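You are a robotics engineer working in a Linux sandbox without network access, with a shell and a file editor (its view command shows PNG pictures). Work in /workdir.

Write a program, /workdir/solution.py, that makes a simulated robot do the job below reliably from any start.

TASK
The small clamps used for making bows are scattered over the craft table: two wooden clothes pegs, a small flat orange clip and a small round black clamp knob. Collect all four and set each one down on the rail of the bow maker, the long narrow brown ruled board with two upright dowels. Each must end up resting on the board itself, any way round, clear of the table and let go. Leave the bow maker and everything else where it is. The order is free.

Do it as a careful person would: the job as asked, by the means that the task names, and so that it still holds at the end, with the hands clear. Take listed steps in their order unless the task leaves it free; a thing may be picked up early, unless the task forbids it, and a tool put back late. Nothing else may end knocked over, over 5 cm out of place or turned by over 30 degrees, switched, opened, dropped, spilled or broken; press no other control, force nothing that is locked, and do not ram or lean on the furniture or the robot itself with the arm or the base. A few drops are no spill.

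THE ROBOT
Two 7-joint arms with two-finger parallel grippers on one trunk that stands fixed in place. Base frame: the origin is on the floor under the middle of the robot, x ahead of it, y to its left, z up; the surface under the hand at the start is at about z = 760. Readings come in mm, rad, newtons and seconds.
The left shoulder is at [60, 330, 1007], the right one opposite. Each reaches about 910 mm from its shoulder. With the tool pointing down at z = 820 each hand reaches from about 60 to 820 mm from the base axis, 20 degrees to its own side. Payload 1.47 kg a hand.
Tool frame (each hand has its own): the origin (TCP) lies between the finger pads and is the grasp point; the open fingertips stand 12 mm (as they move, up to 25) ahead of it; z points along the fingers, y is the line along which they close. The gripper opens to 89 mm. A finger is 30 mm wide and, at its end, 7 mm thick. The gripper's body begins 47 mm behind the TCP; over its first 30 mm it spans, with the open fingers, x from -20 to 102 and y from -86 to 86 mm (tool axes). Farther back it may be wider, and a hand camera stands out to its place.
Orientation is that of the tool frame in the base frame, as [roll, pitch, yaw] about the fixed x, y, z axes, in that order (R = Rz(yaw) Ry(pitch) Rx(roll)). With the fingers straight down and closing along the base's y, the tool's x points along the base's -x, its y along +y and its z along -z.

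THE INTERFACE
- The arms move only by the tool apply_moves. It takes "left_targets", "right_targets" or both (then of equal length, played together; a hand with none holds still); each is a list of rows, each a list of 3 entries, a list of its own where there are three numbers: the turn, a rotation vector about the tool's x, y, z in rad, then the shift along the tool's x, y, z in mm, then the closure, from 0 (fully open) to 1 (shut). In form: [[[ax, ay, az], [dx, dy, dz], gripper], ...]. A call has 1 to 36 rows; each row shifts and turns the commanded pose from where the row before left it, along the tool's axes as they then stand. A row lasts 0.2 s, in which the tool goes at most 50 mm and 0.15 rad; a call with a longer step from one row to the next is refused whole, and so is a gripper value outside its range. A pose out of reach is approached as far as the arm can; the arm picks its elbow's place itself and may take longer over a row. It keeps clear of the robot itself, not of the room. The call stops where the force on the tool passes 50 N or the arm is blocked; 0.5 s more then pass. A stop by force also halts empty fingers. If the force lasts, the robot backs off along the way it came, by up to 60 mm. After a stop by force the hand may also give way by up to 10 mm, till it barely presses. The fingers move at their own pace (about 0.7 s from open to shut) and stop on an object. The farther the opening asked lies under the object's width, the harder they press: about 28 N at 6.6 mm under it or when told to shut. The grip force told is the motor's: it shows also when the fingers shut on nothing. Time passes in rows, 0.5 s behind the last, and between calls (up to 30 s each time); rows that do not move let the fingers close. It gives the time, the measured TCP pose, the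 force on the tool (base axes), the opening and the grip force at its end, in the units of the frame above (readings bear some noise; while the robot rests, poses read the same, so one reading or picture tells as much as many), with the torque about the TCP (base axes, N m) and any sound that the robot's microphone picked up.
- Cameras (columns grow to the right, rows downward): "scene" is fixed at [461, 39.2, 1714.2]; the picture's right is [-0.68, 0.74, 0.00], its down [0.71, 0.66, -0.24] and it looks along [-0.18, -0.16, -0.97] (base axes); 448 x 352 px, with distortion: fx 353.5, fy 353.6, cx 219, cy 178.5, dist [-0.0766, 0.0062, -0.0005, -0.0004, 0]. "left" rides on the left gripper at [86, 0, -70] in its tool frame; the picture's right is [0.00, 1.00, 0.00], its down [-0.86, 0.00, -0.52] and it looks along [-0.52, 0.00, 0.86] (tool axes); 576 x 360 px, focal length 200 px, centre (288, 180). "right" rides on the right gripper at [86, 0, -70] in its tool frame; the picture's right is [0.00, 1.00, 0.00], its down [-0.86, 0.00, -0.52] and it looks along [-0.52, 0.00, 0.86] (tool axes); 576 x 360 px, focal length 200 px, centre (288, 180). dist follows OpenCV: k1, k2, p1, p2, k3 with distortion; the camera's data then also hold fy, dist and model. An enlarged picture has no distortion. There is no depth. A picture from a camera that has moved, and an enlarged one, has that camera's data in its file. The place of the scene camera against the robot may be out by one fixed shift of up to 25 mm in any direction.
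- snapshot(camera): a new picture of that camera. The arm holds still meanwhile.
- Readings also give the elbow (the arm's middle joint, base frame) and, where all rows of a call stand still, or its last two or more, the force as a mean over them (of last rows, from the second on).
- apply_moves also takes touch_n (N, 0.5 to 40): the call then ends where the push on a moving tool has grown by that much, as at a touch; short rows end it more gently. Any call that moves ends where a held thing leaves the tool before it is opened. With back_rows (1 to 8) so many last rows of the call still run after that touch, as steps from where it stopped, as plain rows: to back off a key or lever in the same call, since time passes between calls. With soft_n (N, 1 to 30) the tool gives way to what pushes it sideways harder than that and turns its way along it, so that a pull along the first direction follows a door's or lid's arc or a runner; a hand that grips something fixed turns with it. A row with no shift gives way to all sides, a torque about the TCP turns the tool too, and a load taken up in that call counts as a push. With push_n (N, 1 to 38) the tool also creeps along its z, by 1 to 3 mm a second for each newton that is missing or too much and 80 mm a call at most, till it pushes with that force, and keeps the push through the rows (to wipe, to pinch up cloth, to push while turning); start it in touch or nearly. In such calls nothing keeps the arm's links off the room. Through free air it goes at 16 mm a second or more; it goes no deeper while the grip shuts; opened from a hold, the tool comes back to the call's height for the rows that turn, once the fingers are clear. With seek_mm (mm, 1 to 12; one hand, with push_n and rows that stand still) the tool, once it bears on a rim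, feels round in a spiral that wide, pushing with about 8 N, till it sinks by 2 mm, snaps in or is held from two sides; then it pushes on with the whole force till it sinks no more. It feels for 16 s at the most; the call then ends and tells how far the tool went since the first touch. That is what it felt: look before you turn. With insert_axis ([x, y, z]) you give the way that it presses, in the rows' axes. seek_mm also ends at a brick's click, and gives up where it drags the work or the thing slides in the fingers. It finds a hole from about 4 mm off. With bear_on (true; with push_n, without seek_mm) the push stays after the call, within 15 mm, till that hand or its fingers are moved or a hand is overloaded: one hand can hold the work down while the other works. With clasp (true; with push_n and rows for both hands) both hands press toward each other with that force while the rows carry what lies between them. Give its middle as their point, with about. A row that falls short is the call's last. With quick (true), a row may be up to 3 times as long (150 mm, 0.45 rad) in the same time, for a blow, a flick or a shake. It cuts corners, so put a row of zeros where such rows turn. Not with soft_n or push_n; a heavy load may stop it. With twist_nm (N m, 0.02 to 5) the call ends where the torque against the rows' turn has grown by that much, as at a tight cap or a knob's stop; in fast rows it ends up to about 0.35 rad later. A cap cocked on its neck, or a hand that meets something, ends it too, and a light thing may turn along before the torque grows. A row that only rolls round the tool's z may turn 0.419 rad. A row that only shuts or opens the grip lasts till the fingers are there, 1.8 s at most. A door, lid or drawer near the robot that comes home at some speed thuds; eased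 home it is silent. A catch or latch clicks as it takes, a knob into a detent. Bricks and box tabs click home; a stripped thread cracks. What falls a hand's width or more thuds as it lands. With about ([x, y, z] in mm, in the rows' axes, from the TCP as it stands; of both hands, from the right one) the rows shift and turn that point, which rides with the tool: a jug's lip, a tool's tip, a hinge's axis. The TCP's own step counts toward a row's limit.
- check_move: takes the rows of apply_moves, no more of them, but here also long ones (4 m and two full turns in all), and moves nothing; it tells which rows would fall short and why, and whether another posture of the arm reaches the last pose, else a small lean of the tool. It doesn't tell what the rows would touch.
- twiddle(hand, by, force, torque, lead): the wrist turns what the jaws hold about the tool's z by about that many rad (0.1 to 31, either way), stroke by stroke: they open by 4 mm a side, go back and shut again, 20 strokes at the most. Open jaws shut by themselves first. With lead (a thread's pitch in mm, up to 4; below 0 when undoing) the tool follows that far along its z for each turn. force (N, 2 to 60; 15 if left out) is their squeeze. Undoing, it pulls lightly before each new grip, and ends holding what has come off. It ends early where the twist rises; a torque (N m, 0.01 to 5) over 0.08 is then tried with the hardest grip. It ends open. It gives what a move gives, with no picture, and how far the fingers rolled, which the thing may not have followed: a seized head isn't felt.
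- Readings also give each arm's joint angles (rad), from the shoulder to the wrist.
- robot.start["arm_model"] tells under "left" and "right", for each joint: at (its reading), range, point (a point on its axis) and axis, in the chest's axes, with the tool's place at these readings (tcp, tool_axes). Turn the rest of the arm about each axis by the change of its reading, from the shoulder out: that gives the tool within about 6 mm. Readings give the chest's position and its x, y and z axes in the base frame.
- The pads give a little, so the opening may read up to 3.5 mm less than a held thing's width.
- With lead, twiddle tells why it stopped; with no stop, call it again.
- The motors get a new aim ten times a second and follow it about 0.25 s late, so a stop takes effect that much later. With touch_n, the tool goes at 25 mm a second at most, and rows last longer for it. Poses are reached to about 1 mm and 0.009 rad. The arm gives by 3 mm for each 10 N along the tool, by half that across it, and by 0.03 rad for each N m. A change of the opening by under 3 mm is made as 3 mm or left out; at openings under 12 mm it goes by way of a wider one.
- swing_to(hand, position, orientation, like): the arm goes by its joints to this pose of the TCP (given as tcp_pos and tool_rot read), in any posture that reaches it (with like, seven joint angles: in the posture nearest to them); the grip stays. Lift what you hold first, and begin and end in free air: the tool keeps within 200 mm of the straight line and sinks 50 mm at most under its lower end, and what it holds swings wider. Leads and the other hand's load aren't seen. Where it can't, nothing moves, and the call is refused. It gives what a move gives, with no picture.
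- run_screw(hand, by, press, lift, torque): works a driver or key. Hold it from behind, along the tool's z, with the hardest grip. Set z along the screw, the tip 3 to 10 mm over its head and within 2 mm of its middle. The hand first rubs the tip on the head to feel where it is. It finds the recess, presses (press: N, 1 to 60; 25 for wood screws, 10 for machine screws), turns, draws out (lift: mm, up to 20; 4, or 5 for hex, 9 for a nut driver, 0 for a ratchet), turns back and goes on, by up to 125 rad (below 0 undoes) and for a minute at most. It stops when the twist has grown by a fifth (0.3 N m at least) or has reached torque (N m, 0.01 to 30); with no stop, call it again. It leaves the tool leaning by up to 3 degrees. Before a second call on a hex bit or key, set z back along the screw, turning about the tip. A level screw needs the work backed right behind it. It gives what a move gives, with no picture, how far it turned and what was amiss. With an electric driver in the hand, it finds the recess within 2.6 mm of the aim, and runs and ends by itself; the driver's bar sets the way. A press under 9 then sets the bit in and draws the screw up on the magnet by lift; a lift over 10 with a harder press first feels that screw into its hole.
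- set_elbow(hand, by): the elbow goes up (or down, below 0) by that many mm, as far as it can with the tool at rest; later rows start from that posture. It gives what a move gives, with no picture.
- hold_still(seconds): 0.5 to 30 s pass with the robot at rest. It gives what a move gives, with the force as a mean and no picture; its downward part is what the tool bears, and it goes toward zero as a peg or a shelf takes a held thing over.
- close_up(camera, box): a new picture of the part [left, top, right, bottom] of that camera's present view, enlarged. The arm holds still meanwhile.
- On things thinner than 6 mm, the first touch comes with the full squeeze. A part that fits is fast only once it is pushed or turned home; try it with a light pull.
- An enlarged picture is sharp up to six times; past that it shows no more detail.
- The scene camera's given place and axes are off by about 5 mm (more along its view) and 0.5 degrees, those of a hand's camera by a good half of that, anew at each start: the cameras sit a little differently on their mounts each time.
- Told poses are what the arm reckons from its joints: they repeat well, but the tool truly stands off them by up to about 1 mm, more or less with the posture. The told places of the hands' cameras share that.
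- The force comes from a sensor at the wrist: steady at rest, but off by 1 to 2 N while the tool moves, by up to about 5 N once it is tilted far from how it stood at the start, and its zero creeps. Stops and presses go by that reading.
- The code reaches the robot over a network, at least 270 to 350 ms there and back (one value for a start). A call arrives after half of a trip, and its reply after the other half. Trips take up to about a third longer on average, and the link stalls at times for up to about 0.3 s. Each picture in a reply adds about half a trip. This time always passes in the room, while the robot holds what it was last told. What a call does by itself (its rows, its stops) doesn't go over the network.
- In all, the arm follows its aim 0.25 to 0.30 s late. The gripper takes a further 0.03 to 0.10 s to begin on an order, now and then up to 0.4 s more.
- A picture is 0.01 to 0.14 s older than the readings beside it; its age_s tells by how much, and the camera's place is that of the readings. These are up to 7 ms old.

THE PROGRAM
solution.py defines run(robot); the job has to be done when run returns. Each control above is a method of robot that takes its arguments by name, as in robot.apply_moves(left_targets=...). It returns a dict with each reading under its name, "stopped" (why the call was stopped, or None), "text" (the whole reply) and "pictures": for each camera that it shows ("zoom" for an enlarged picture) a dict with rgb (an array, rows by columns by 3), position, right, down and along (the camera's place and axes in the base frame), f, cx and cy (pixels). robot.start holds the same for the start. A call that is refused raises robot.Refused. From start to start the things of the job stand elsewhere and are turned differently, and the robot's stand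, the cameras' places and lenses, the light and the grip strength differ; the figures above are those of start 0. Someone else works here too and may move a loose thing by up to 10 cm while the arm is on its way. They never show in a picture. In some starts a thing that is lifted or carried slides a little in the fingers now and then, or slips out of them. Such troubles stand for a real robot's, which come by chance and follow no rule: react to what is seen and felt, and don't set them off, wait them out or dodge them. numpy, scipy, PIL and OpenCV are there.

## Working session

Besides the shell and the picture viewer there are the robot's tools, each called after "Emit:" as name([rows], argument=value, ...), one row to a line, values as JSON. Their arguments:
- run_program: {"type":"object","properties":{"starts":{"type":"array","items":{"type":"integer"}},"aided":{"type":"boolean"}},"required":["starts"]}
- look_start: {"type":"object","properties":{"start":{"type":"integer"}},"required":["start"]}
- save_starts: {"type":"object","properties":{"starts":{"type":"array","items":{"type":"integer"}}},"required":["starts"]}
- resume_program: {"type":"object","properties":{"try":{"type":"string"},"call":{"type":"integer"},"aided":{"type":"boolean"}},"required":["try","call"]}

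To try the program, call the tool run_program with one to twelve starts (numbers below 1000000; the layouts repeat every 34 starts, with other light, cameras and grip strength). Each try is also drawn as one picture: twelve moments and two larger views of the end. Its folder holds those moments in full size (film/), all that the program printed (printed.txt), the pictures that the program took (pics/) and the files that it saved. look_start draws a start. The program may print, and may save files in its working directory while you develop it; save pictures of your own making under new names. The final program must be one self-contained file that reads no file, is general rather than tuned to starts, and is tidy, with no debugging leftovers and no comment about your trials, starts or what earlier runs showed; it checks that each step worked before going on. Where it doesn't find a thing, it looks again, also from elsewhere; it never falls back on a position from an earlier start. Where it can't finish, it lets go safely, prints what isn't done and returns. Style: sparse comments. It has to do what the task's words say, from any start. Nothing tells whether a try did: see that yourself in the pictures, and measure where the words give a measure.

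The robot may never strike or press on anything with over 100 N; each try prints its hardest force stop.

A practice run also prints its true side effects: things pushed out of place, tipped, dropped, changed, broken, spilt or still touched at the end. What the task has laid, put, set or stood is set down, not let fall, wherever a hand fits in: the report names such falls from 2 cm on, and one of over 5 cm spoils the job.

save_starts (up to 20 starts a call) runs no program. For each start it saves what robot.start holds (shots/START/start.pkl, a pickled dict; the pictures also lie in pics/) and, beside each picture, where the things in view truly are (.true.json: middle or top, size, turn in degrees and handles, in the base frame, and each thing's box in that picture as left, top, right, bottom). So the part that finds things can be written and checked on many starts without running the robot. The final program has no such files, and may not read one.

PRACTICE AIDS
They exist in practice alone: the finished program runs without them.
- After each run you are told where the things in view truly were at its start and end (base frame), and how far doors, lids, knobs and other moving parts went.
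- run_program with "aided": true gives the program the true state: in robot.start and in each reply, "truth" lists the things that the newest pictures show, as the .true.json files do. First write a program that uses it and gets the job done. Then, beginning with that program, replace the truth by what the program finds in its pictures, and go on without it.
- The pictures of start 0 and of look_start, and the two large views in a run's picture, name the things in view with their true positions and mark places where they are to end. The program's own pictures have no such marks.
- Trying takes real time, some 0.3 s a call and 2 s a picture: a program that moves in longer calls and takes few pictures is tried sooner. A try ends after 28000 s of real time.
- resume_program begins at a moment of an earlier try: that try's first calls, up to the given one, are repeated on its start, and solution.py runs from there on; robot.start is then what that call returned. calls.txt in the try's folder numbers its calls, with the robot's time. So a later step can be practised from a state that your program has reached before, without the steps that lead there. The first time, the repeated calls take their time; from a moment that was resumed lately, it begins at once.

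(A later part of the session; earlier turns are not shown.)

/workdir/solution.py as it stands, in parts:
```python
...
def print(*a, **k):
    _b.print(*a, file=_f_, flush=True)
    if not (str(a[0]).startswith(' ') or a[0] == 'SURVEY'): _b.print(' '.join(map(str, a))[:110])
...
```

```bash
cd /workdir && cat dev/build.sh && wc -l dev/vision.py dev/motion.py solution.py && cat dev/vision.py
```

```text
cd /workdir
cat dev/vision.py dev/motion.py > dev/sol.py
if [ "$1" = final ]; then cp dev/sol.py solution.py; else cat dev/sol.py dev/debug.py > solution.py; fi
python3 -c "import solution"
  377 dev/vision.py
  531 dev/motion.py
  961 solution.py
 1869 total
"""Set the two pegs, the orange clip and the black knob down on the bow maker's rail."""
from contextlib import suppress
from dataclasses import dataclass
from itertools import islice

import cv2
import numpy as np
from scipy.spatial.transform import Rotation

TABLE = 760.0
SIZE = {"rail": (400, 66, 16), "peg": (72, 13, 10), "clip": (40, 12, 10), "knob": (24, 24, 10)}
WANTED = {"peg": 2, "clip": 1, "knob": 1}
RAIL_TOP = SIZE["rail"][2]
DOWELS = np.array([[22.5, 10.0], [35.5, -5.5]])
DOWEL_RADIUS, DOWEL_TOP = 5.0, 128.0
AREA = (170.0, 690.0, -640.0, 640.0)
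CONTRAST = {"rail": 0.35, "peg": 0.12, "clip": 0.15, "knob": 0.14}

FULL_GAP = 88.8
TIP = 25.0
TRAVEL, HOVER, CARRY = 155.0, 45.0, 47.0
HOME = (330.0, 350.0, 320.0)
LOOKOUTS = [(330, 380, 200), (500, 330, 200), (500, 10, 200), (330, 10, 200), (330, -380, 200), (500, -330, 200)]
SLOT = {"peg": 110.0, "clip": 174.0, "knob": 174.0}
SURE, CRAMPED, ROUNDS = 1.5, 22.0, 24


# ---------------------------------------------------------------- geometry

def wrap(angle, period=2 * np.pi):
    return (angle + period / 2) % period - period / 2


def to_base(pose, points):
    """Points given in the frame of a pose (x, y, angle), or of each of many poses."""
    pose, points = np.asarray(pose, float)[..., None, :], np.asarray(points, float)
    c, s = np.cos(pose[..., 2]), np.sin(pose[..., 2])
    return np.stack([pose[..., 0] + c * points[:, 0] - s * points[:, 1],
                     pose[..., 1] + s * points[:, 0] + c * points[:, 1]], -1)


def to_local(pose, points):
    pose = np.asarray(pose, float)[..., None, :]
    c, s = np.cos(pose[..., 2]), np.sin(pose[..., 2])
    dx, dy = points[..., 0] - pose[..., 0], points[..., 1] - pose[..., 1]
    return np.stack([c * dx + s * dy, c * dy - s * dx], -1)


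def lattice(*axes):
    return np.stack(np.meshgrid(*axes, indexing="ij"), -1).reshape(-1, len(axes))


def with_height(points, height):
    return np.concatenate([points, np.broadcast_to(height, points.shape[:-1])[..., None]], -1)


def circle(radius, count=16):
    angle = (np.arange(count) + 0.5) * 2 * np.pi / count
    return radius * np.column_stack([np.cos(angle), np.sin(angle)])


def footprint(kind, grow=0.0):
    length, width, _ = SIZE[kind]
    if kind == "knob":
        return np.vstack([circle(width / 2 + grow), [[0, 0]]])
    return lattice(*[np.linspace(-s / 2 - grow, s / 2 + grow, int(s / 6) + 1) for s in (length, width)])


def rail_margin(rail, points):
    """How far inside the rail's edges the points lie."""
    return (np.array(SIZE["rail"][:2]) / 2 - np.abs(to_local(rail, points))).min(-1)


@dataclass(eq=False)
class Thing:
    kind: str
    pose: np.ndarray
    level: float = 0.0
    score: float = 0.0

    @property
    def top(self):
        return self.level + (20 if self.kind == "knob" else SIZE[self.kind][2])

    def outline(self, grow=0.0):
        return to_base(self.pose, footprint(self.kind, grow))

    def solid(self, grow=0.0):
        outline = self.outline(grow)
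        return np.vstack([with_height(outline, self.level), with_height(outline, self.top)])

    def distance(self, pose):
        return float(np.hypot(*(self.pose[:2] - pose[:2])))


def dowel_solids(rail, grow=0.0):
    rings = [foot + circle(DOWEL_RADIUS + grow, 8) for foot in to_base(rail, DOWELS)]
    return [np.vstack([with_height(r, RAIL_TOP), with_height(r, DOWEL_TOP + grow)]) for r in rings]


def link_span(gap):
    return 53.5 + 0.4 * gap


# ---------------------------------------------------------------- vision

def blur(image, sigma):
    return cv2.GaussianBlur(image, (0, 0), sigma)


class View:
    """A hand camera's picture in log colours relative to the table. Heights count from the table."""

    def __init__(self, picture, tcp, axes, gap, held=None):
        self.eye = np.asarray(picture["position"], float) - [0, 0, TABLE]
        lens = np.array([[picture["f"], 0, picture["cx"]], [0, picture["f"], picture["cy"]], [0, 0, 1]])
        self.matrix = lens @ np.array([picture["right"], picture["down"], picture["along"]])
        log = np.log(blur(picture["rgb"].astype(np.float32), 0.6) + 4)
        self.shape = log.shape[:2]
        self.hidden = self.cover(self.hand_solids(tcp - [0, 0, TABLE], axes, gap, held))
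        colour = np.dstack([log[..., 0] - log[..., 1], log[..., 1] - log[..., 2], log.mean(2)])
        rays = with_height(lattice(*map(np.arange, self.shape))[:, ::-1], 1.0) @ np.linalg.inv(self.matrix).T
        ground = self.eye[:2] - rays[:, :2] * (self.eye[2] / np.minimum(rays[:, 2:], -1e-3))
        ground = ground.reshape(*self.shape, 2)
        local, overall = self.table_colour(colour, ground)
        self.red, self.yellow, self.light = cv2.split(colour - local)
        # Glare washes colours out, the more the brighter it is.
        self.glare = np.exp(1.5 * np.clip(blur(colour[..., 2], 1) - overall[2], 0, 0.5), dtype=np.float32)
        dark = (self.light < -1.1).astype(np.uint8)
        self.void = cv2.morphologyEx(dark, cv2.MORPH_OPEN, np.ones((3, 3), np.uint8)) > 0
        self.edge = self.near_edge()
        self.beyond = ground[..., 0] < self.edge
        self.light[self.beyond] = 0
        tinted = np.hypot(blur(self.red, 1), blur(self.yellow, 1)) > 0.075
        self.foreign = ((tinted & ~self.void) | (blur(self.light, 1) > 0.55)) & ~self.beyond

    @staticmethod
    def hand_solids(tcp, axes, gap, held):
        tip = TIP - 13 * (gap / FULL_GAP) ** 3
        boxes = [((-28, 28), (-56, 56), (-70, -44))]
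        for side in (-1, 1):
            inner = side * (gap / 2 - 4)
            boxes.append(((-19, 19), (inner, side * (gap / 2 + 17)), (-30, tip + 3)))
            boxes.append(((-19, 19), (inner, side * link_span(gap)), (-60, tip - 42)))
        if held:
            reach = SIZE[held][0] / 2 + 14
            boxes.append(((-reach, reach), (-gap / 2 - 5, gap / 2 + 5), (0, tip + 6)))
        return [tcp + lattice(*box) @ axes.T for box in boxes]

    def table_colour(self, colour, ground):
        """The commonest hue in the work area, followed as the light changes over the picture."""
        usable = ((ground > AREA[::2]) & (ground < AREA[1::2])).all(2) & ~self.hidden
        usable &= colour[..., 2] > np.percentile(colour[..., 2][~self.hidden], 90) - 1.1
        hue = blur(colour[..., :2], 1.5)
        counts, reds, yellows = np.histogram2d(*hue[usable].T, bins=100, range=[[-0.5, 0.5]] * 2)
        i, j = np.unravel_index(blur(counts, 1.5).argmax(), counts.shape)
        mode = np.array([reds[i], yellows[j]]) + 0.005
        table = usable & (np.linalg.norm(hue - mode, axis=2) < 0.05)
        overall = np.median(colour[table], 0) if table.any() else np.append(mode, np.median(colour[..., 2]))
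        weight = table.astype(np.float32)[..., None]
        local = (blur(colour * weight, 22) + 0.02 * overall) / (blur(weight, 22)[..., None] + 0.02)
        return local.astype(np.float32), overall

    def near_edge(self):
        """The x at which the dark gap before the robot gives way to the table, if that is in sight."""
        xs, ys = np.arange(AREA[0] - 30, AREA[0] + 170, 2), np.arange(-500.0, 500, 10)
        image = np.where(self.hidden, np.nan, self.light.clip(-1, 0)).astype(np.float32)
        values = self.sample(image, lattice(xs, ys).reshape(len(xs), len(ys), 2), 0)
        steps = [row[np.isfinite(row)] for row in values[8:] - values[:-8]]
        steps = np.convolve([np.median(row) if len(row) > 5 else 0 for row in steps], np.hanning(9) / 4, "same")
        return xs[steps.argmax() + 4] if steps.max() > 0.5 else -np.inf

    def project(self, points):
        image = (points - self.eye).astype(np.float32) @ self.matrix.T.astype(np.float32)
        return np.where(image[..., 2:] > 5, image[..., :2] / np.maximum(image[..., 2:], 5), -1e4)

    def cover(self, solids):
        mask = np.zeros(self.shape, np.uint8)
        for solid in solids:
            pixels = self.project(solid)
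            pixels = np.clip(pixels[pixels[:, 0] > -1e4], -5e3, 5e3)
            if len(pixels) > 2:
                cv2.fillConvexPoly(mask, cv2.convexHull(np.round(pixels).astype(np.int32)), 1)
        return mask > 0

    def sample(self, image, points, height):
        """The image at a 2-d array of points; NaN where they are out of sight."""
        pixels = self.project(with_height(points, height)).astype(np.float32)
        parts = [cv2.remap(image, pixels[i:i + 30000], None, cv2.INTER_LINEAR, borderValue=np.nan)
                 for i in range(0, len(pixels), 30000)]
        return np.vstack(parts)

    def feature(self, kind, rail=None):
        """An image that is high on things of this kind."""
        warmth = self.red + self.yellow
        if kind == "rail":
            image = np.clip((warmth - 0.05) / 0.12, 0, 1) * ((self.light > -1.1) | (warmth > 0.35))
        elif kind == "peg":
            image = self.glare * self.yellow + 0.15 * np.maximum(self.light, -0.7) - np.maximum(self.red - 0.35, 0)
        elif kind == "clip":
            image = self.glare * np.minimum(self.red, 2 * self.yellow)
        else:
            image = np.maximum(np.minimum(-self.light, 1.1) - 1.5 * np.clip(warmth, 0, 0.6), 0)
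        hidden = self.hidden if rail is None else self.hidden | self.cover(dowel_solids(rail, 4))
        return np.where(hidden, np.nan, image).astype(np.float32)


def template(kind):
    """Sample points within the shape, then those round it."""
    length, width, _ = SIZE[kind]
    if kind == "knob":
        return [np.vstack([circle(r, 32) for r in radii]) for radii in ((6, 8.5, 10.5), (14, 16, 18))]
    x, y = length / 2, width / 2
    if kind == "rail":
        along = np.linspace(2 - x, x - 2, 17)
        across, out = np.array([-31, -27, -14, 0, 14, 27, 31]), np.array([2, 6, 14])
        inner = np.vstack([lattice(along, across), lattice([6 - x, x - 6], across)])
    else:
        along = np.linspace(1.5 - x, x - 1.5, length // 5)
        across, out = np.linspace(1.5 - y, y - 1.5, 4), np.array([2, 4.5, 7])
        inner = lattice(along, across)
    return ([inner] + [lattice(along, side * (y + out)) for side in (-1, 1)]
            + [lattice(side * (x + out), across) for side in (-1, 1)])


def contrast(layers, kind, poses, level=0.0):
    """How far the shape stands out from its surroundings at each pose, over (view, image) pairs."""
    parts = template(kind)
    points = to_base(poses, np.vstack(parts))
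    level = np.broadcast_to(level, len(poses))[:, None]
    values = np.stack([np.minimum(view.sample(image, points, level),
                                  view.sample(image, points, level + SIZE[kind][2]))
                       for view, image in layers])
    if kind == "knob":
        # The knob is dark all over and has an edge in most directions; a shadow or a gap runs on.
        inside, outside = values[0].reshape(len(poses), 2, 3, -1).mean(2).transpose(1, 0, 2)
        darkness = np.sort(np.nan_to_num(inside), axis=1)[:, :24].mean(1)
        steps = np.nan_to_num(darkness[:, None] - outside)
        weakest_axis = steps.reshape(len(poses), 2, -1).max(1).min(1)
        return np.minimum(np.sort(steps, axis=1)[:, 8:20].mean(1), weakest_axis + 0.08)
    seen = np.isfinite(values)
    groups = np.cumsum([0] + [len(p) for p in parts[:-1]])
    counts = np.add.reduceat(seen.sum(0), groups, axis=1)
    means = np.add.reduceat(np.where(seen, values, 0).sum(0), groups, axis=1) / np.maximum(counts, 1)
    share = np.add.reduceat(seen.any(0).astype(float), groups, axis=1) / [len(p) for p in parts]
    known = share[:, 1:] > 0.15
    around = (means[:, 1:] * known).sum(1) / np.maximum(known.sum(1), 1)
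    worst = np.where(known, means[:, 1:], -np.inf).max(1).clip(around)
    enough = (share[:, 0] > (0.25 if kind == "rail" else 0.6)) & (known.sum(1) >= 3)
    strictness = 0.4 if kind == "rail" else 0.65
    return np.where(enough, means[:, 0] - around - strictness * (worst - around), -1.0)


def refine(layers, kind, pose, level=0.0, step=4.0):
    turns = [0] if kind == "knob" else np.arange(-2, 3) * 2 / SIZE[kind][0]
    moves = lattice(np.arange(-2, 3), np.arange(-2, 3), turns)
    moves = moves[np.argsort(np.abs(moves).sum(1))]
    for size in step * np.array([1, 1, 0.5, 0.25, 0.12]):
        poses = pose + size * moves
        scores = contrast(layers, kind, poses, level)
        pose = poses[scores.argmax()]
    return pose, float(scores.max())


def dowel_evidence(views, rail):
    points = np.repeat(to_base(rail, DOWELS)[None], 12, 0)
    heights = np.linspace(RAIL_TOP + 10, DOWEL_TOP - 5, 12)[:, None]
    values = np.array([v.sample(v.feature("peg"), points, heights) for v in views])
    return np.nan_to_num(values, nan=0.15).clip(0, 0.45).mean()


def find_rail(views):
    """The rail's pose, its angle pointing to the half that bears the dowels; None if not seen."""
    layers = [(view, view.feature("rail")) for view in views]
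    centres = lattice(np.arange(AREA[0] + 30, AREA[1], 16.0), np.arange(-450.0, 451, 20))
    cover = np.array([view.sample(image, centres[:, None], RAIL_TOP)[:, 0] for view, image in layers])
    centres = centres[(cover > 0.4).any(0)]
    if not len(centres):
        return None
    poses = np.vstack([with_height(centres, angle) for angle in np.radians(np.arange(0, 180, 5))])
    scores = np.concatenate([contrast(layers, "rail", part) for part in np.array_split(poses, 18)])
    pose, score = max((refine(layers, "rail", poses[i], step=5) for i in np.argsort(-scores)[:4]),
                      key=lambda fit: fit[1])
    if score < CONTRAST["rail"]:
        return None
    return max(pose, pose + [0, 0, np.pi], key=lambda p: dowel_evidence(views, p))


def clutter_map(view, rail, things=()):
    """1 where the picture shows neither the table nor a known thing, NaN where it cannot tell."""
    known = [Thing("rail", rail).solid(6)] + dowel_solids(rail, 7) + [thing.solid(6) for thing in things]
    return np.where(view.hidden | view.cover(known), np.nan, view.foreign).astype(np.float32)


def isolation(view, thing, rail):
    """1 where bare table or rail is seen all round the thing, falling to 0 amid clutter."""
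    half = np.array(SIZE[thing.kind][:2]) / 2
    points = lattice(*[np.arange(-h - 28, h + 29, 4.0) for h in half])
    points = to_base(thing.pose, points[(np.abs(points) > half + 3).any(1)])[None]
    bare = ~view.foreign & (np.abs(blur(view.light, 1)) < 0.4)
    bare |= view.cover([Thing("rail", rail).solid(6)] + dowel_solids(rail, 7))
    unknown = view.hidden | view.beyond | view.cover([thing.solid(3)])
    values = view.sample(np.where(unknown, np.nan, bare).astype(np.float32), points, thing.level + 3)
    share = np.nansum(values) / max(np.isfinite(values).sum(), 0.3 * values.size)
    return np.clip((share - 0.5) / 0.3, 0, 1)


def colour_fit(view, thing):
    """1 where the colour is that of the kind, 0 where it is not."""
    points = to_base(thing.pose, template(thing.kind)[0])[None]
    red, yellow, light, glare = (np.nanmedian(view.sample(image, points, thing.level + 8))
                                 for image in (view.red, view.yellow, view.light, view.glare))
    if thing.kind == "peg":
        return float(-0.02 < red < 0.4 and yellow > max(0.18 / glare, red) and light > -0.8)
    if thing.kind == "clip":
        return float(red > max(0.28 / glare, 0.7 * yellow) and yellow > 0.35 * red)
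    # Shadows keep the table's purple tinge, which the knob lacks.
    return np.clip((yellow - red) / 0.045, 0.4, 1) * (-0.055 < red < 0.12 and yellow < 0.22)


def find_things(view, kind, rail, near=None, radius=150.0):
    """Things of a kind on the table or the rail, best first; a score of 1 is barely enough."""
    x0, x1, y0, y1 = AREA if near is None else (near[0] - radius, near[0] + radius,
                                                near[1] - radius, near[1] + radius)
    xs, ys = np.arange(x0, x1, 3.0), np.arange(y0, y1, 3.0)
    cells = lattice(xs, ys).reshape(len(xs), len(ys), 2)
    image = view.feature(kind, rail)
    layers = [(view, image)]
    lifted = view.eye[:2] + (cells - view.eye[:2]) * (1 - RAIL_TOP / (view.eye[2] - 5))
    busy = np.nan_to_num(view.sample(clutter_map(view, rail) + (view.void & ~view.beyond), cells, 5)).clip(0, 1)
    uncluttered = (cv2.blur(busy, (25, 25)) < 0.55) & (cells[..., 0] > view.edge)
    found = []
    for level, allowed in ((0, rail_margin(rail, lifted) <= 0), (RAIL_TOP, rail_margin(rail, cells) > 0)):
        plane = blur(np.nan_to_num(view.sample(image, cells, level + 5)), 1.3)
        bump = cv2.morphologyEx(plane, cv2.MORPH_TOPHAT, np.ones((13, 13), np.uint8))
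        crests = bump > np.maximum(0.8 * CONTRAST[kind], 0.8 * cv2.dilate(bump, np.ones((5, 5))))
        seeds = cells[allowed & uncluttered & crests]
        if not len(seeds):
            continue
        angles = [0.0] if kind == "knob" else np.radians(np.arange(0, 180, 12))
        poses = np.vstack([with_height(seeds, angle) for angle in angles])
        scores = np.concatenate([contrast(layers, kind, with_height(seeds, angle), level) for angle in angles])
        for _ in range(12):
            if scores.max() < 0.6 * CONTRAST[kind]:
                break
            pose, score = refine(layers, kind, poses[scores.argmax()], level, step=2)
            scores[np.hypot(*(poses[:, :2] - poses[scores.argmax(), :2]).T) < 22] = -1
            if score > CONTRAST[kind]:
                thing = Thing(kind, pose, level)
                thing.score = score / CONTRAST[kind] * isolation(view, thing, rail) * colour_fit(view, thing)
                found.append(thing)
    return distinct([thing for thing in found if thing.score > 1])


def distinct(things):
    """The best sighting of each thing."""
    kept = []
    for thing in sorted(things, key=lambda t: -t.score):
        reach = np.array(SIZE[thing.kind][:2]) / 2 + 12
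        if not any(k.kind == thing.kind and (np.abs(to_local(k.pose, thing.pose[None])) < reach).all()
                   for k in kept):
            kept.append(thing)
    return kept


def clutter_points(fresh, views, rail, things, centre, radius):
    """Other things round a place as (x, y, greatest height that the pictures allow)."""
    cells = (np.asarray(centre[:2]) + lattice(*[np.arange(-radius, radius, 6.0)] * 2))[:, None]
    maps = {view: clutter_map(view, rail, things) for view in [*fresh, *views]}
    base = np.array([view.sample(maps[view], cells, 4)[:, 0] for view in fresh])
    cells = cells[(base > 0.6).any(0) & ~(base < 0.3).any(0)]
    if not len(cells):
        return np.zeros((0, 3))
    heights = np.arange(20.0, 101, 8)
    columns = np.repeat(cells, len(heights), 1)
    free = np.array([view.sample(image, columns, heights) < 0.3 for view, image in maps.items()]).any(0)
    return with_height(cells[:, 0], 20 + 8 * np.cumprod(~free[:, 1:], 1).sum(1))
```

```bash
cd /workdir && cat dev/motion.py
```

```text
# ---------------------------------------------------------------- planning

def hand_parts(gap, held=None):
    """Boxes (back, front, half width, height over the fingertips) in the frame of the heading."""
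    parts = [(-16, 16, gap / 2 + 7, 0), (-10, 10, gap / 2 + 13, 9), (-16, 16, gap / 2 + 22, 42),
             (-8, 8, link_span(gap), 57), (-32, 32, 53, 70), (-105, 0, 15, 90)]
    if held:
        length, width, _ = SIZE[held.kind]
        parts.append((held.pose[0] - length / 2, held.pose[0] + length / 2, width / 2, 0))
    return parts


def clearance(poses, height, parts, obstacles):
    """The hand's least sideways distance from the obstacles, at each pose."""
    least = np.full(len(poses), 60.0)
    for back, front, half, bottom in parts:
        tall = obstacles[obstacles[:, 2] > height + bottom - 5]
        if len(tall):
            local = to_local(poses.astype(np.float32), tall[:, :2])
            dx = np.abs(local[..., 0] - (back + front) / 2) - (front - back) / 2
            dy = np.abs(local[..., 1]) - half
            outside = np.hypot(np.maximum(dx, 0), np.maximum(dy, 0))
            least = np.minimum(least, (outside + np.minimum(np.maximum(dx, dy), 0)).min(1))
    return least


def shortfall(room, wanted):
    return np.maximum(wanted - room, 0) ** 2 / 25


def obstacle_points(rail, things, level):
    points = [solid[solid[:, 2] > RAIL_TOP] for solid in dowel_solids(rail)]
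    points += [with_height(thing.outline(), thing.top) for thing in things]
    if level < RAIL_TOP:
        points.append(with_height(Thing("rail", rail).outline(), RAIL_TOP))
    return np.vstack(points)


# ---------------------------------------------------------------- arms

class Setback(Exception):
    """A step did not work; look again and go on."""


def tool_axes(heading):
    """Fingers straight down, the hand camera facing along the heading."""
    return Rotation.from_euler("xyz", [np.pi, 0, np.pi + heading]).as_matrix()


class Arm:
    """One hand, kept upright. Its pose is (x, y, heading); heights are those of the fingertips."""

    def __init__(self, robot, name, readings):
        self.robot, self.name, self.readings = robot, name, readings
        model = robot.start["arm_model"][name]
        self.shoulder = np.array(model["point"][0][:2])
        self.wrist_sense = np.sign(model["axis"][6][2])
        self.home = np.array([HOME[0], np.copysign(HOME[1], self.shoulder[1]), 0.0])
        self.posture = list(readings[name + "_joint angles"])
        self.closure = 0.0
        self.held = None

    @property
    def tcp(self):
        return np.array(self.readings[self.name + "_tcp_pos"], float)

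    @property
    def axes(self):
        return Rotation.from_euler("xyz", self.readings[self.name + "_tool_rot"]).as_matrix()

    @property
    def gap(self):
        return self.readings[self.name + "_finger_gap"]

    @property
    def height(self):
        return self.tcp[2] - TIP - TABLE

    @property
    def pose(self):
        return np.append(self.tcp[:2], np.arctan2(-self.axes[1, 0], -self.axes[0, 0]))

    def call(self, control, **arguments):
        try:
            reply = control(**arguments)
        except self.robot.Refused as refusal:
            raise Setback(f"the {self.name} arm refused: {refusal}") from None
        self.readings.update(reply)
        return reply

    def look(self):
        picture = self.call(self.robot.snapshot, camera=self.name)["pictures"][self.name]
        return View(picture, self.tcp, self.axes, self.gap, self.held and self.held.kind)

    def unwind(self, poses):
        """The poses with headings that suit the wrist's range, and the effort of getting there."""
        poses = np.array(poses, float)
        now = self.pose
        bearing, bearing_now = (np.arctan2(*(p[..., :2] - self.shoulder).T[::-1]) for p in (poses, now))
        turns = wrap(poses[:, 2] - now[2])[:, None] + 2 * np.pi * np.array([-1, 0, 1])
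        wrist = (self.readings[self.name + "_joint angles"][6]
                 + self.wrist_sense * (turns - 0.35 * (bearing - bearing_now)[:, None]))
        efforts = 0.35 * np.abs(turns) + 6 * np.maximum(np.abs(wrist) - 2.65, 0) ** 2
        poses[:, 2] = now[2] + turns[np.arange(len(poses)), efforts.argmin(1)]
        return poses, efforts.min(1) + self.stretch(poses)

    def stretch(self, poses):
        reach = np.linalg.norm(poses[..., :2] - self.shoulder, axis=-1)
        return reach / 300 + (np.maximum(reach - 620, 0) / 30) ** 2

    def rows(self, poses, heights):
        position, axes, rows = self.tcp, self.axes, []
        for pose, height in zip(poses, heights):
            target, target_axes = np.append(pose[:2], TABLE + TIP + height), tool_axes(pose[2])
            turn = Rotation.from_matrix(axes.T @ target_axes).as_rotvec()
            rows.append([turn.tolist(), (axes.T @ (target - position)).tolist(), self.closure])
            position, axes = target, target_axes
        return rows

    def continuous(self, pose, origin):
        """The pose, its heading counted on from the present reading instead of the origin's."""
        return np.append(pose[:2], self.pose[2] + wrap(origin[2] - self.pose[2]) + pose[2] - origin[2])

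    def reaches(self, pose, heights):
        count = int(abs(pose[2] - self.pose[2]) / 1.5) + 1
        poses = [*np.linspace(self.pose, pose, count + 1)[1:]] + [pose] * len(heights)
        rows = self.rows(poses, [*np.linspace(self.height, heights[0], count + 1)[1:], *heights])
        return "fall short" not in self.call(self.robot.check_move, **{self.name + "_targets": rows})["text"]

    def choose(self, poses, costs, heights):
        """The index, pose and cost of the cheapest of the poses that the arm can reach."""
        poses, efforts = self.unwind(poses)
        costs = costs + efforts
        for _ in range(14):
            best = costs.argmin()
            if self.reaches(poses[best], heights):
                return best, poses[best], costs[best]
            costs[(np.abs(poses - poses[best]) < [40, 40, 0.3]).all(1)] += 1e3
        raise Setback(f"the {self.name} hand cannot reach there")

    def send(self, rows, **options):
        return self.call(self.robot.apply_moves, **{self.name + "_targets": rows}, **options)["stopped"]

    def move(self, pose=None, height=None, gap=None, **options):
        """Go in a straight line, turning by the difference of the headings as they are given."""
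        pose = self.pose if pose is None else pose
        start, end = np.append(self.pose, self.height), np.append(pose, self.height if height is None else height)
        if gap is not None:
            self.closure = float(1 - gap / FULL_GAP)
        step = 10 if options else 28 if self.held else 44
        count = int(max(np.linalg.norm((end - start)[[0, 1, 3]]) / step, abs(end[2] - start[2]) / 0.13)) + 1
        path = np.linspace(start, end, count + 1)[1:]
        for part in np.array_split(path, -(-count // 36)):
            stopped = self.send(self.rows(part[:, :3], part[:, 3]), **options)
            self.check_hold()
            if stopped:
                raise Setback(f"the {self.name} hand was {stopped}")
        if np.linalg.norm(self.tcp[:2] - end[:2]) > 8 or abs(self.height - end[3]) > 8:
            raise Setback(f"the {self.name} hand fell short")

    def rise(self, height):
        if self.height < height - 4:
            self.move(height=height)

    def go_home(self):
        """Stand high at the side, out of the other hand's way, with elbow and wrist unwound."""
        if np.abs(np.append(self.pose - self.home, self.height - HOME[2]) * [1, 1, 100, 1]).max() < 8:
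            return
        self.rise(TRAVEL)
        with suppress(Setback):
            self.move(np.append(self.home[:2], self.pose[2]), HOME[2], FULL_GAP)
        self.rise(HOME[2] - 60)
        self.call(self.robot.swing_to, hand=self.name, position=[*self.home[:2].tolist(), TABLE + TIP + HOME[2]],
                  orientation=[np.pi, 0.0, np.pi], like=self.posture)

    def grip(self, gap):
        self.closure = float(max(1 - gap / FULL_GAP, 0))
        self.send([[[0, 0, 0], [0, 0, 0], self.closure]])

    def check_hold(self):
        if self.held and self.gap < 4:
            kind, self.held = self.held.kind, None
            raise Setback(f"the {kind} slipped out")

    def feel_down(self, pose, level, back_off=0.0):
        """Lower the hand till it touches; gives the height of the touch over the level."""
        fast = np.linspace(self.height, level + 6, int(max(self.height - level - 6, 0) / 5) + 2)[1:]
        heights = np.concatenate([fast[-26:], level + np.arange(4.5, -7, -1.5)])
        rows = self.rows([pose] * len(heights), heights)
        rows.append([[0, 0, 0], [0, 0, -back_off], self.closure])
        self.send(rows, touch_n=3, back_rows=1)
        return self.height - back_off - level

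    def release(self):
        self.grip(self.gap + 14)
        self.held = None
        self.move(height=self.height + 25)
        self.rise(TRAVEL)


# ---------------------------------------------------------------- the job

@dataclass
class Failure:
    thing: Thing
    arm: Arm
    heading: float


class Job:
    def __init__(self, robot):
        readings = dict(robot.start)
        self.arms = [Arm(robot, name, readings) for name in ("left", "right")]
        self.rail = None
        self.views = []
        self.placed, self.loose, self.failures = [], [], []
        self.searches = 0

    @property
    def things(self):
        return self.placed + self.loose

    def others(self, thing):
        return [t for t in self.things if t is not thing]

    def missing(self):
        placed = [thing.kind for thing in self.placed]
        return [kind for kind, count in WANTED.items() for _ in range(count - placed.count(kind))]

    def failures_at(self, thing):
        return [f for f in self.failures if f.thing.kind == thing.kind and f.thing.distance(thing.pose) < 25]

    def promise(self, thing):
        return thing.score * 0.6 ** len(self.failures_at(thing))

    def make_room(self, arm):
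        self.arms[arm is self.arms[0]].go_home()

    # Looking

    def look_over(self, x, y, height, heading):
        arm = self.arms[int(y < 0)]
        self.make_room(arm)
        arm.rise(TRAVEL)
        turns = np.radians(np.arange(-90, 91, 15))
        _, pose, _ = arm.choose(lattice([x], [y], heading + turns), 4 * turns ** 2, [height])
        arm.move(pose, height, FULL_GAP)
        return arm.look()

    def more_views(self):
        """Pictures from further places, facing the other way at each new search."""
        self.searches += 1
        for lookout in LOOKOUTS:
            with suppress(Setback):
                self.views.append(self.look_over(*lookout, 0 if self.searches % 2 else np.pi))
                yield self.views[-1]

    def set_rail(self, pose):
        """Take the rail's new pose; what lies on it has gone along with it."""
        if self.rail is not None:
            unflipped = np.append(pose[:2], self.rail[2] + wrap(pose[2] - self.rail[2], np.pi))
            for thing in self.placed:
                centre = to_base(unflipped, to_local(self.rail, thing.pose[None]))[0]
                thing.pose = np.append(centre, thing.pose[2] + unflipped[2] - self.rail[2])
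        self.rail = pose

    def survey(self):
        for arm in sorted(self.arms, key=lambda arm: arm.tcp[1] / arm.home[1]):
            arm.go_home()
        self.views, self.loose = [arm.look() for arm in self.arms], []
        further = self.more_views()
        while (rail := find_rail(self.views)) is None:
            if next(further, None) is None:
                raise Setback("the bow maker is not to be seen")
        self.set_rail(rail)

    def track_rail(self, view):
        """The rail's pose in a fresh view, found anew if it has been moved; None if out of sight."""
        layers = [(view, view.feature("rail"))]
        if contrast(layers, "rail", self.rail[None])[0] <= -1:
            return None
        pose, score = refine(layers, "rail", self.rail, step=2)
        if score > CONTRAST["rail"] and np.hypot(*(pose - self.rail)[:2]) < 14:
            return pose
        views = [view] + [arm.look() for arm in self.arms if arm.height > TRAVEL + 50]
        pose = find_rail(views)
        if pose is None:
            raise Setback("the bow maker is not where it was")
        self.set_rail(pose)
        self.views = views
        return pose

    def search(self):
        """The surest thing that is still to be placed, sought further for as long as none is sure."""
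        missing, found = self.missing(), []
        views, further = list(self.views), self.more_views()
        while views:
            found += [thing for view in views for kind in set(missing) for thing in find_things(view, kind, self.rail)
                      if not any(p.kind == kind and p.distance(thing.pose) < 25 for p in self.placed)]
            ranked = sorted(distinct(found), key=self.promise, reverse=True)
            self.loose = [thing for i, thing in enumerate(ranked)
                          if [t.kind for t in ranked[:i]].count(thing.kind) < missing.count(thing.kind)]
            if self.loose and self.promise(self.loose[0]) > SURE:
                break
            views = list(islice(further, 1))
        if not self.loose:
            raise Setback(f"no {missing[0]} is to be seen")
        return self.loose[0]

    def sight(self, view, thing, radius):
        """Bring the thing's pose up to date; gives how far it was off, None if it is not there."""
        found = [t for t in find_things(view, thing.kind, self.rail, thing.pose, radius)
                 if not any(o.kind == t.kind and t.distance(o.pose) < 18 for o in self.others(thing))]
        if not found:
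            return None
        best = max(found, key=lambda t: t.score * (1 - t.distance(thing.pose) / 400))
        turned = 0 if thing.kind == "knob" else abs(wrap(best.pose[2] - thing.pose[2], np.pi))
        offset = best.distance(thing.pose) + 30 * turned
        thing.pose, thing.level, thing.score = best.pose, best.level, best.score
        return offset

    def seen_on_rail(self, view, thing):
        return (self.sight(view, thing, 70) is not None and rail_margin(self.rail, thing.pose[None])[0] > 8
                and rail_margin(self.rail, thing.outline()).min() > -9)

    def confirm(self, thing):
        return any(self.seen_on_rail(self.look_over(*thing.pose[:2], TRAVEL, heading), thing)
                   for heading in (0, np.pi))

    def inspect(self):
        """Strike off the list whatever no longer lies where it was set down."""
        for thing in list(self.placed):
            sightings = (t for view in self.views for t in find_things(view, thing.kind, self.rail, thing.pose, 60))
            if not any(t.level and t.distance(thing.pose) < 14 for t in sightings) and not self.confirm(thing):
                self.placed.remove(thing)

    # Picking up

    def best_arm(self, thing):
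        poses, costs = self.slots(thing, Thing(thing.kind, np.zeros(3)))
        failed = [failure.arm for failure in self.failures_at(thing)]
        return min(self.arms, key=lambda arm: (costs + arm.stretch(poses)).min() + 2 * arm.stretch(thing.pose)
                   + failed.count(arm) ** 2)

    def plan_grasp(self, arm, thing, fresh):
        """The hand's pose and opening for taking the thing, and their cost."""
        length, width, _ = SIZE[thing.kind]
        if thing.kind == "knob":
            options = lattice([0], np.radians(np.arange(0, 360, 10)), [18, 12])
            costs = 0.8 * (1 - np.cos(options[:, 1]))
        else:
            turns = np.radians([half + skew for half in (0, 180) for skew in (0, -10, 10, -20, 20, -30, 30)])
            options = lattice(np.linspace(-0.26, 0.26, 7) * length, turns, [17, 11])
            skew = np.abs(wrap(options[:, 1], np.pi))
            costs = (options[:, 0] / (0.17 * length)) ** 2 + 5 * skew + 8 * skew ** 2
            options[:, 2] += 22 * np.sin(skew)
        gaps = width + options[:, 2]
        costs += np.tile([0, 1.5], len(costs) // 2)
        poses = with_height(to_base(thing.pose, options[:, :2] * [1, 0]), thing.pose[2] + options[:, 1])
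        for failure in self.failures_at(thing)[-2:]:
            costs += 3.5 * np.maximum(np.cos(poses[:, 2] - failure.heading), 0)
        known = obstacle_points(self.rail, self.others(thing), thing.level + RAIL_TOP * self.is_propped(thing))
        clutter = clutter_points(fresh, self.views, self.rail, self.things, thing.pose, 140)
        for gap in np.unique(gaps):
            rows = gaps == gap
            costs[rows] += shortfall(clearance(poses[rows], thing.level, hand_parts(gap), known), 13)
            costs[rows] += 0.5 * shortfall(clearance(poses[rows], thing.level, hand_parts(gap), clutter), 13)
        best, pose, cost = arm.choose(poses, costs, [TRAVEL, thing.level])
        return pose, gaps[best], cost

    def is_propped(self, thing):
        """Whether it lies with one end up on the rail's edge."""
        return not thing.level and rail_margin(self.rail, thing.outline()).max() > 10

    def line_up(self, arm, thing):
        """Hover low over the thing, having seen from there that it lies as planned for."""
        fresh = self.views
        for _ in range(5):
            arm.rise(TRAVEL)
            pose, gap, _ = self.plan_grasp(arm, thing, fresh)
            arm.move(pose, TRAVEL, gap)
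            fresh = [arm.look()]
            self.track_rail(fresh[0])
            if self.sight(fresh[0], thing, 160) is None:
                raise Setback(f"the {thing.kind} is not where it seemed to be")
            pose, gap, cost = self.plan_grasp(arm, thing, fresh)
            if np.hypot(*(pose - arm.pose)[:2]) > 40:
                continue
            if cost > CRAMPED:
                raise Setback(f"there is no room for the hand at the {thing.kind}")
            arm.move(pose, TRAVEL, gap)
            arm.move(height=thing.level + HOVER, touch_n=5)
            planned_for, score = thing.pose, thing.score
            offset = self.sight(arm.look(), thing, 130)
            if offset is None or not thing.level and max(score, thing.score) < SURE:
                raise Setback(f"the {thing.kind} does not look right from close by")
            if offset < 14:
                turn = 0 if thing.kind == "knob" else wrap(thing.pose[2] - planned_for[2], np.pi)
                return pose + np.append(thing.pose[:2] - planned_for[:2], turn)
        raise Setback(f"could not line up with the {thing.kind}")

    def pick(self, arm, thing):
        pose = self.line_up(arm, thing)
        pose[2] = arm.pose[2] + wrap(pose[2] - arm.pose[2])
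        arm.move(pose, thing.level + 28)
        if arm.feel_down(pose, thing.level, back_off=1.2) > 4 + RAIL_TOP * self.is_propped(thing):
            raise Setback(f"the fingers met something over the {thing.kind}")
        opening = arm.gap
        arm.grip(0)
        if not 5 < arm.gap < opening - 3:
            arm.grip(opening)
            raise Setback(f"missed the {thing.kind}")
        arm.held = Thing(thing.kind, np.array([to_local(pose, thing.pose[None])[0, 0], 0.0, 0.0]))

    # Setting down

    def slots(self, thing, held):
        """Hand poses for setting the held thing down on the rail, with their costs."""
        along = np.arange(-186.0, 187, 6)
        options = lattice(along[np.abs(along) > 25], [-14, -7, 0, 7, 14], np.radians(np.arange(0, 360, 10)))
        centres = with_height(to_base(self.rail, options[:, :2]), self.rail[2] + options[:, 2])
        margins = rail_margin(self.rail, to_base(centres, footprint(held.kind)).reshape(-1, 2))
        margins = margins.reshape(len(centres), -1).min(1)
        options, centres, margins = (a[margins > 3] for a in (options, centres, margins))
        poses = with_height(to_base(centres, [-held.pose[:2]])[:, 0], centres[:, 2])
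        parts = hand_parts(SIZE[held.kind][1] + 14, held)
        known = obstacle_points(self.rail, self.others(thing), RAIL_TOP)
        clutter = clutter_points(self.views, [], self.rail, self.things, self.rail, 300)
        clutter = clutter[(clutter[:, 2] > 50) & (rail_margin(self.rail, clutter) > -100)]
        costs = (np.abs(np.abs(options[:, 0]) - SLOT[held.kind]) / 15 + np.abs(options[:, 1]) / 7
                 + shortfall(margins, 15) + 0.8 * (1 - np.cos(poses[:, 2]))
                 + shortfall(clearance(poses, RAIL_TOP, parts, known), 18)
                 + 0.5 * shortfall(clearance(poses, RAIL_TOP, parts, clutter), 13))
        return poses, costs + np.linalg.norm(poses[:, :2] - thing.pose[:2], axis=1) / 250

    def carry(self, arm, thing, goal):
        """Keep as low as the way allows, going round tall things rather than over them."""
        start = arm.pose
        obstacles = np.vstack([obstacle_points(self.rail, self.others(thing), RAIL_TOP),
                               clutter_points(self.views, [], self.rail, self.things, (start + goal) / 2, 420)])
        parts = hand_parts(arm.gap, arm.held)
        normal = np.array([-np.sin(self.rail[2]), np.cos(self.rail[2]), 0])
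        normal *= -np.sign(normal[0])

        def in_front(pose, distance):
            return pose + normal * max(0, distance - (pose - self.rail) @ normal)

        def is_clear(route, height):
            path = np.vstack([np.linspace(a, b, 50) for a, b in zip([start] + route, route)])
            room = clearance(path, height - 8, parts, obstacles)
            return room.min() >= min(15, room[0] - 2, room[-1] - 2)

        routes = [[goal]] + [[in_front(goal, d), goal] for d in (60, 110)]
        routes += [[in_front(start, d), in_front(goal, d), goal] for d in (110, 150)]
        height, route = next(((h, r) for h in (CARRY, 75, 110) for r in routes if is_clear(r, h)), (TRAVEL, [goal]))
        arm.rise(height)
        for origin, pose in zip([start] + route, route):
            arm.move(arm.continuous(pose, origin))
        if arm.height > CARRY + 10:
            arm.move(height=CARRY, touch_n=5)

    def place(self, arm, thing):
        arm.move(height=CARRY)
        for _ in range(4):
            _, pose, _ = arm.choose(*self.slots(thing, arm.held), [CARRY, RAIL_TOP])
            self.carry(arm, thing, pose)
            planned_for = self.rail
            seen = self.track_rail(arm.look())
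            if self.rail is planned_for:
                break
        else:
            raise Setback("the bow maker keeps moving")
        if seen is not None:
            pose[:2] = to_base(seen, to_local(self.rail, pose[None]))[0]
            arm.move(np.append(pose[:2], arm.pose[2]))
        touch = arm.feel_down(pose, RAIL_TOP)
        arm.check_hold()
        if not -4 < touch < 14:
            raise Setback(f"the {thing.kind} did not come to rest on the rail")
        thing.pose, thing.level = np.append(to_base(pose, [arm.held.pose[:2]])[0], pose[2]), RAIL_TOP
        arm.release()
        if not (self.seen_on_rail(arm.look(), thing) or self.confirm(thing)):
            raise Setback(f"the {thing.kind} is not seen on the rail")
        self.placed.append(thing)

    def put_back(self, arm, thing, origin):
        """Set a held thing down where it was taken from, or else where the hand has got to."""
        with suppress(Setback):
            arm.rise(CARRY)
            self.carry(arm, thing, arm.unwind([origin])[0][0])
        if arm.held:
            arm.feel_down(arm.pose, 0)
            arm.release()

    def transfer(self, thing):
        arm = self.best_arm(thing)
        self.make_room(arm)
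        origin = None
        try:
            self.pick(arm, thing)
            origin = arm.pose
            self.place(arm, thing)
        except Setback:
            self.failures.append(Failure(thing, arm, arm.pose[2]))
            if arm.held:
                self.put_back(arm, thing, origin)
            raise

    def work(self):
        for _ in range(ROUNDS):
            try:
                self.survey()
                if not self.missing():
                    self.inspect()
                if not self.missing():
                    break
                self.transfer(self.search())
            except Setback as trouble:
                print("Looking again:", trouble)
        for arm in self.arms:
            with suppress(Setback):
                arm.go_home()


def run(robot):
    job = Job(robot)
    job.work()
    missing = job.missing()
    print("Not on the rail: " + ", ".join(missing) if missing else "All four clamps lie on the rail.")
```

```bash
cd /workdir && sh dev/build.sh final && wc -l solution.py && awk 'length>120' solution.py | wc -l && grep -nE "open\(|pickle|truth|debug|trace|imwrite|save" solution.py; grep -n "#" solution.py; python3 - <<'E'
import ast,re
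src=open('/workdir/solution.py').read()
t=ast.parse(src)
names=set()
for n in ast.walk(t):
    if isinstance(n,(ast.FunctionDef,ast.ClassDef)): names.add(n.name)
for n in t.body:
    if isinstance(n,ast.Assign):
        for x in ast.walk(n.targets[0]):
            if isinstance(x,ast.Name): names.add(x.id)
    if isinstance(n,(ast.Import,ast.ImportFrom)):
        for a in n.names: names.add(a.asname or a.name)
print([n for n in names if len(re.findall(r'\b'+n+r'\b',src))<2])
E
```

```text
908 solution.py
0
28:# ---------------------------------------------------------------- geometry
105:# ---------------------------------------------------------------- vision
127:        # Glare washes colours out, the more the brighter it is.
235:        # The knob is dark all over and has an edge in most directions; a shadow or a gap runs on.
317:    # Shadows keep the table's purple tinge, which the knob lacks.
380:# ---------------------------------------------------------------- planning
418:# ---------------------------------------------------------------- arms
580:# ---------------------------------------------------------------- the job
618:    # Looking
716:    # Picking up
794:    # Setting down
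['run']
```

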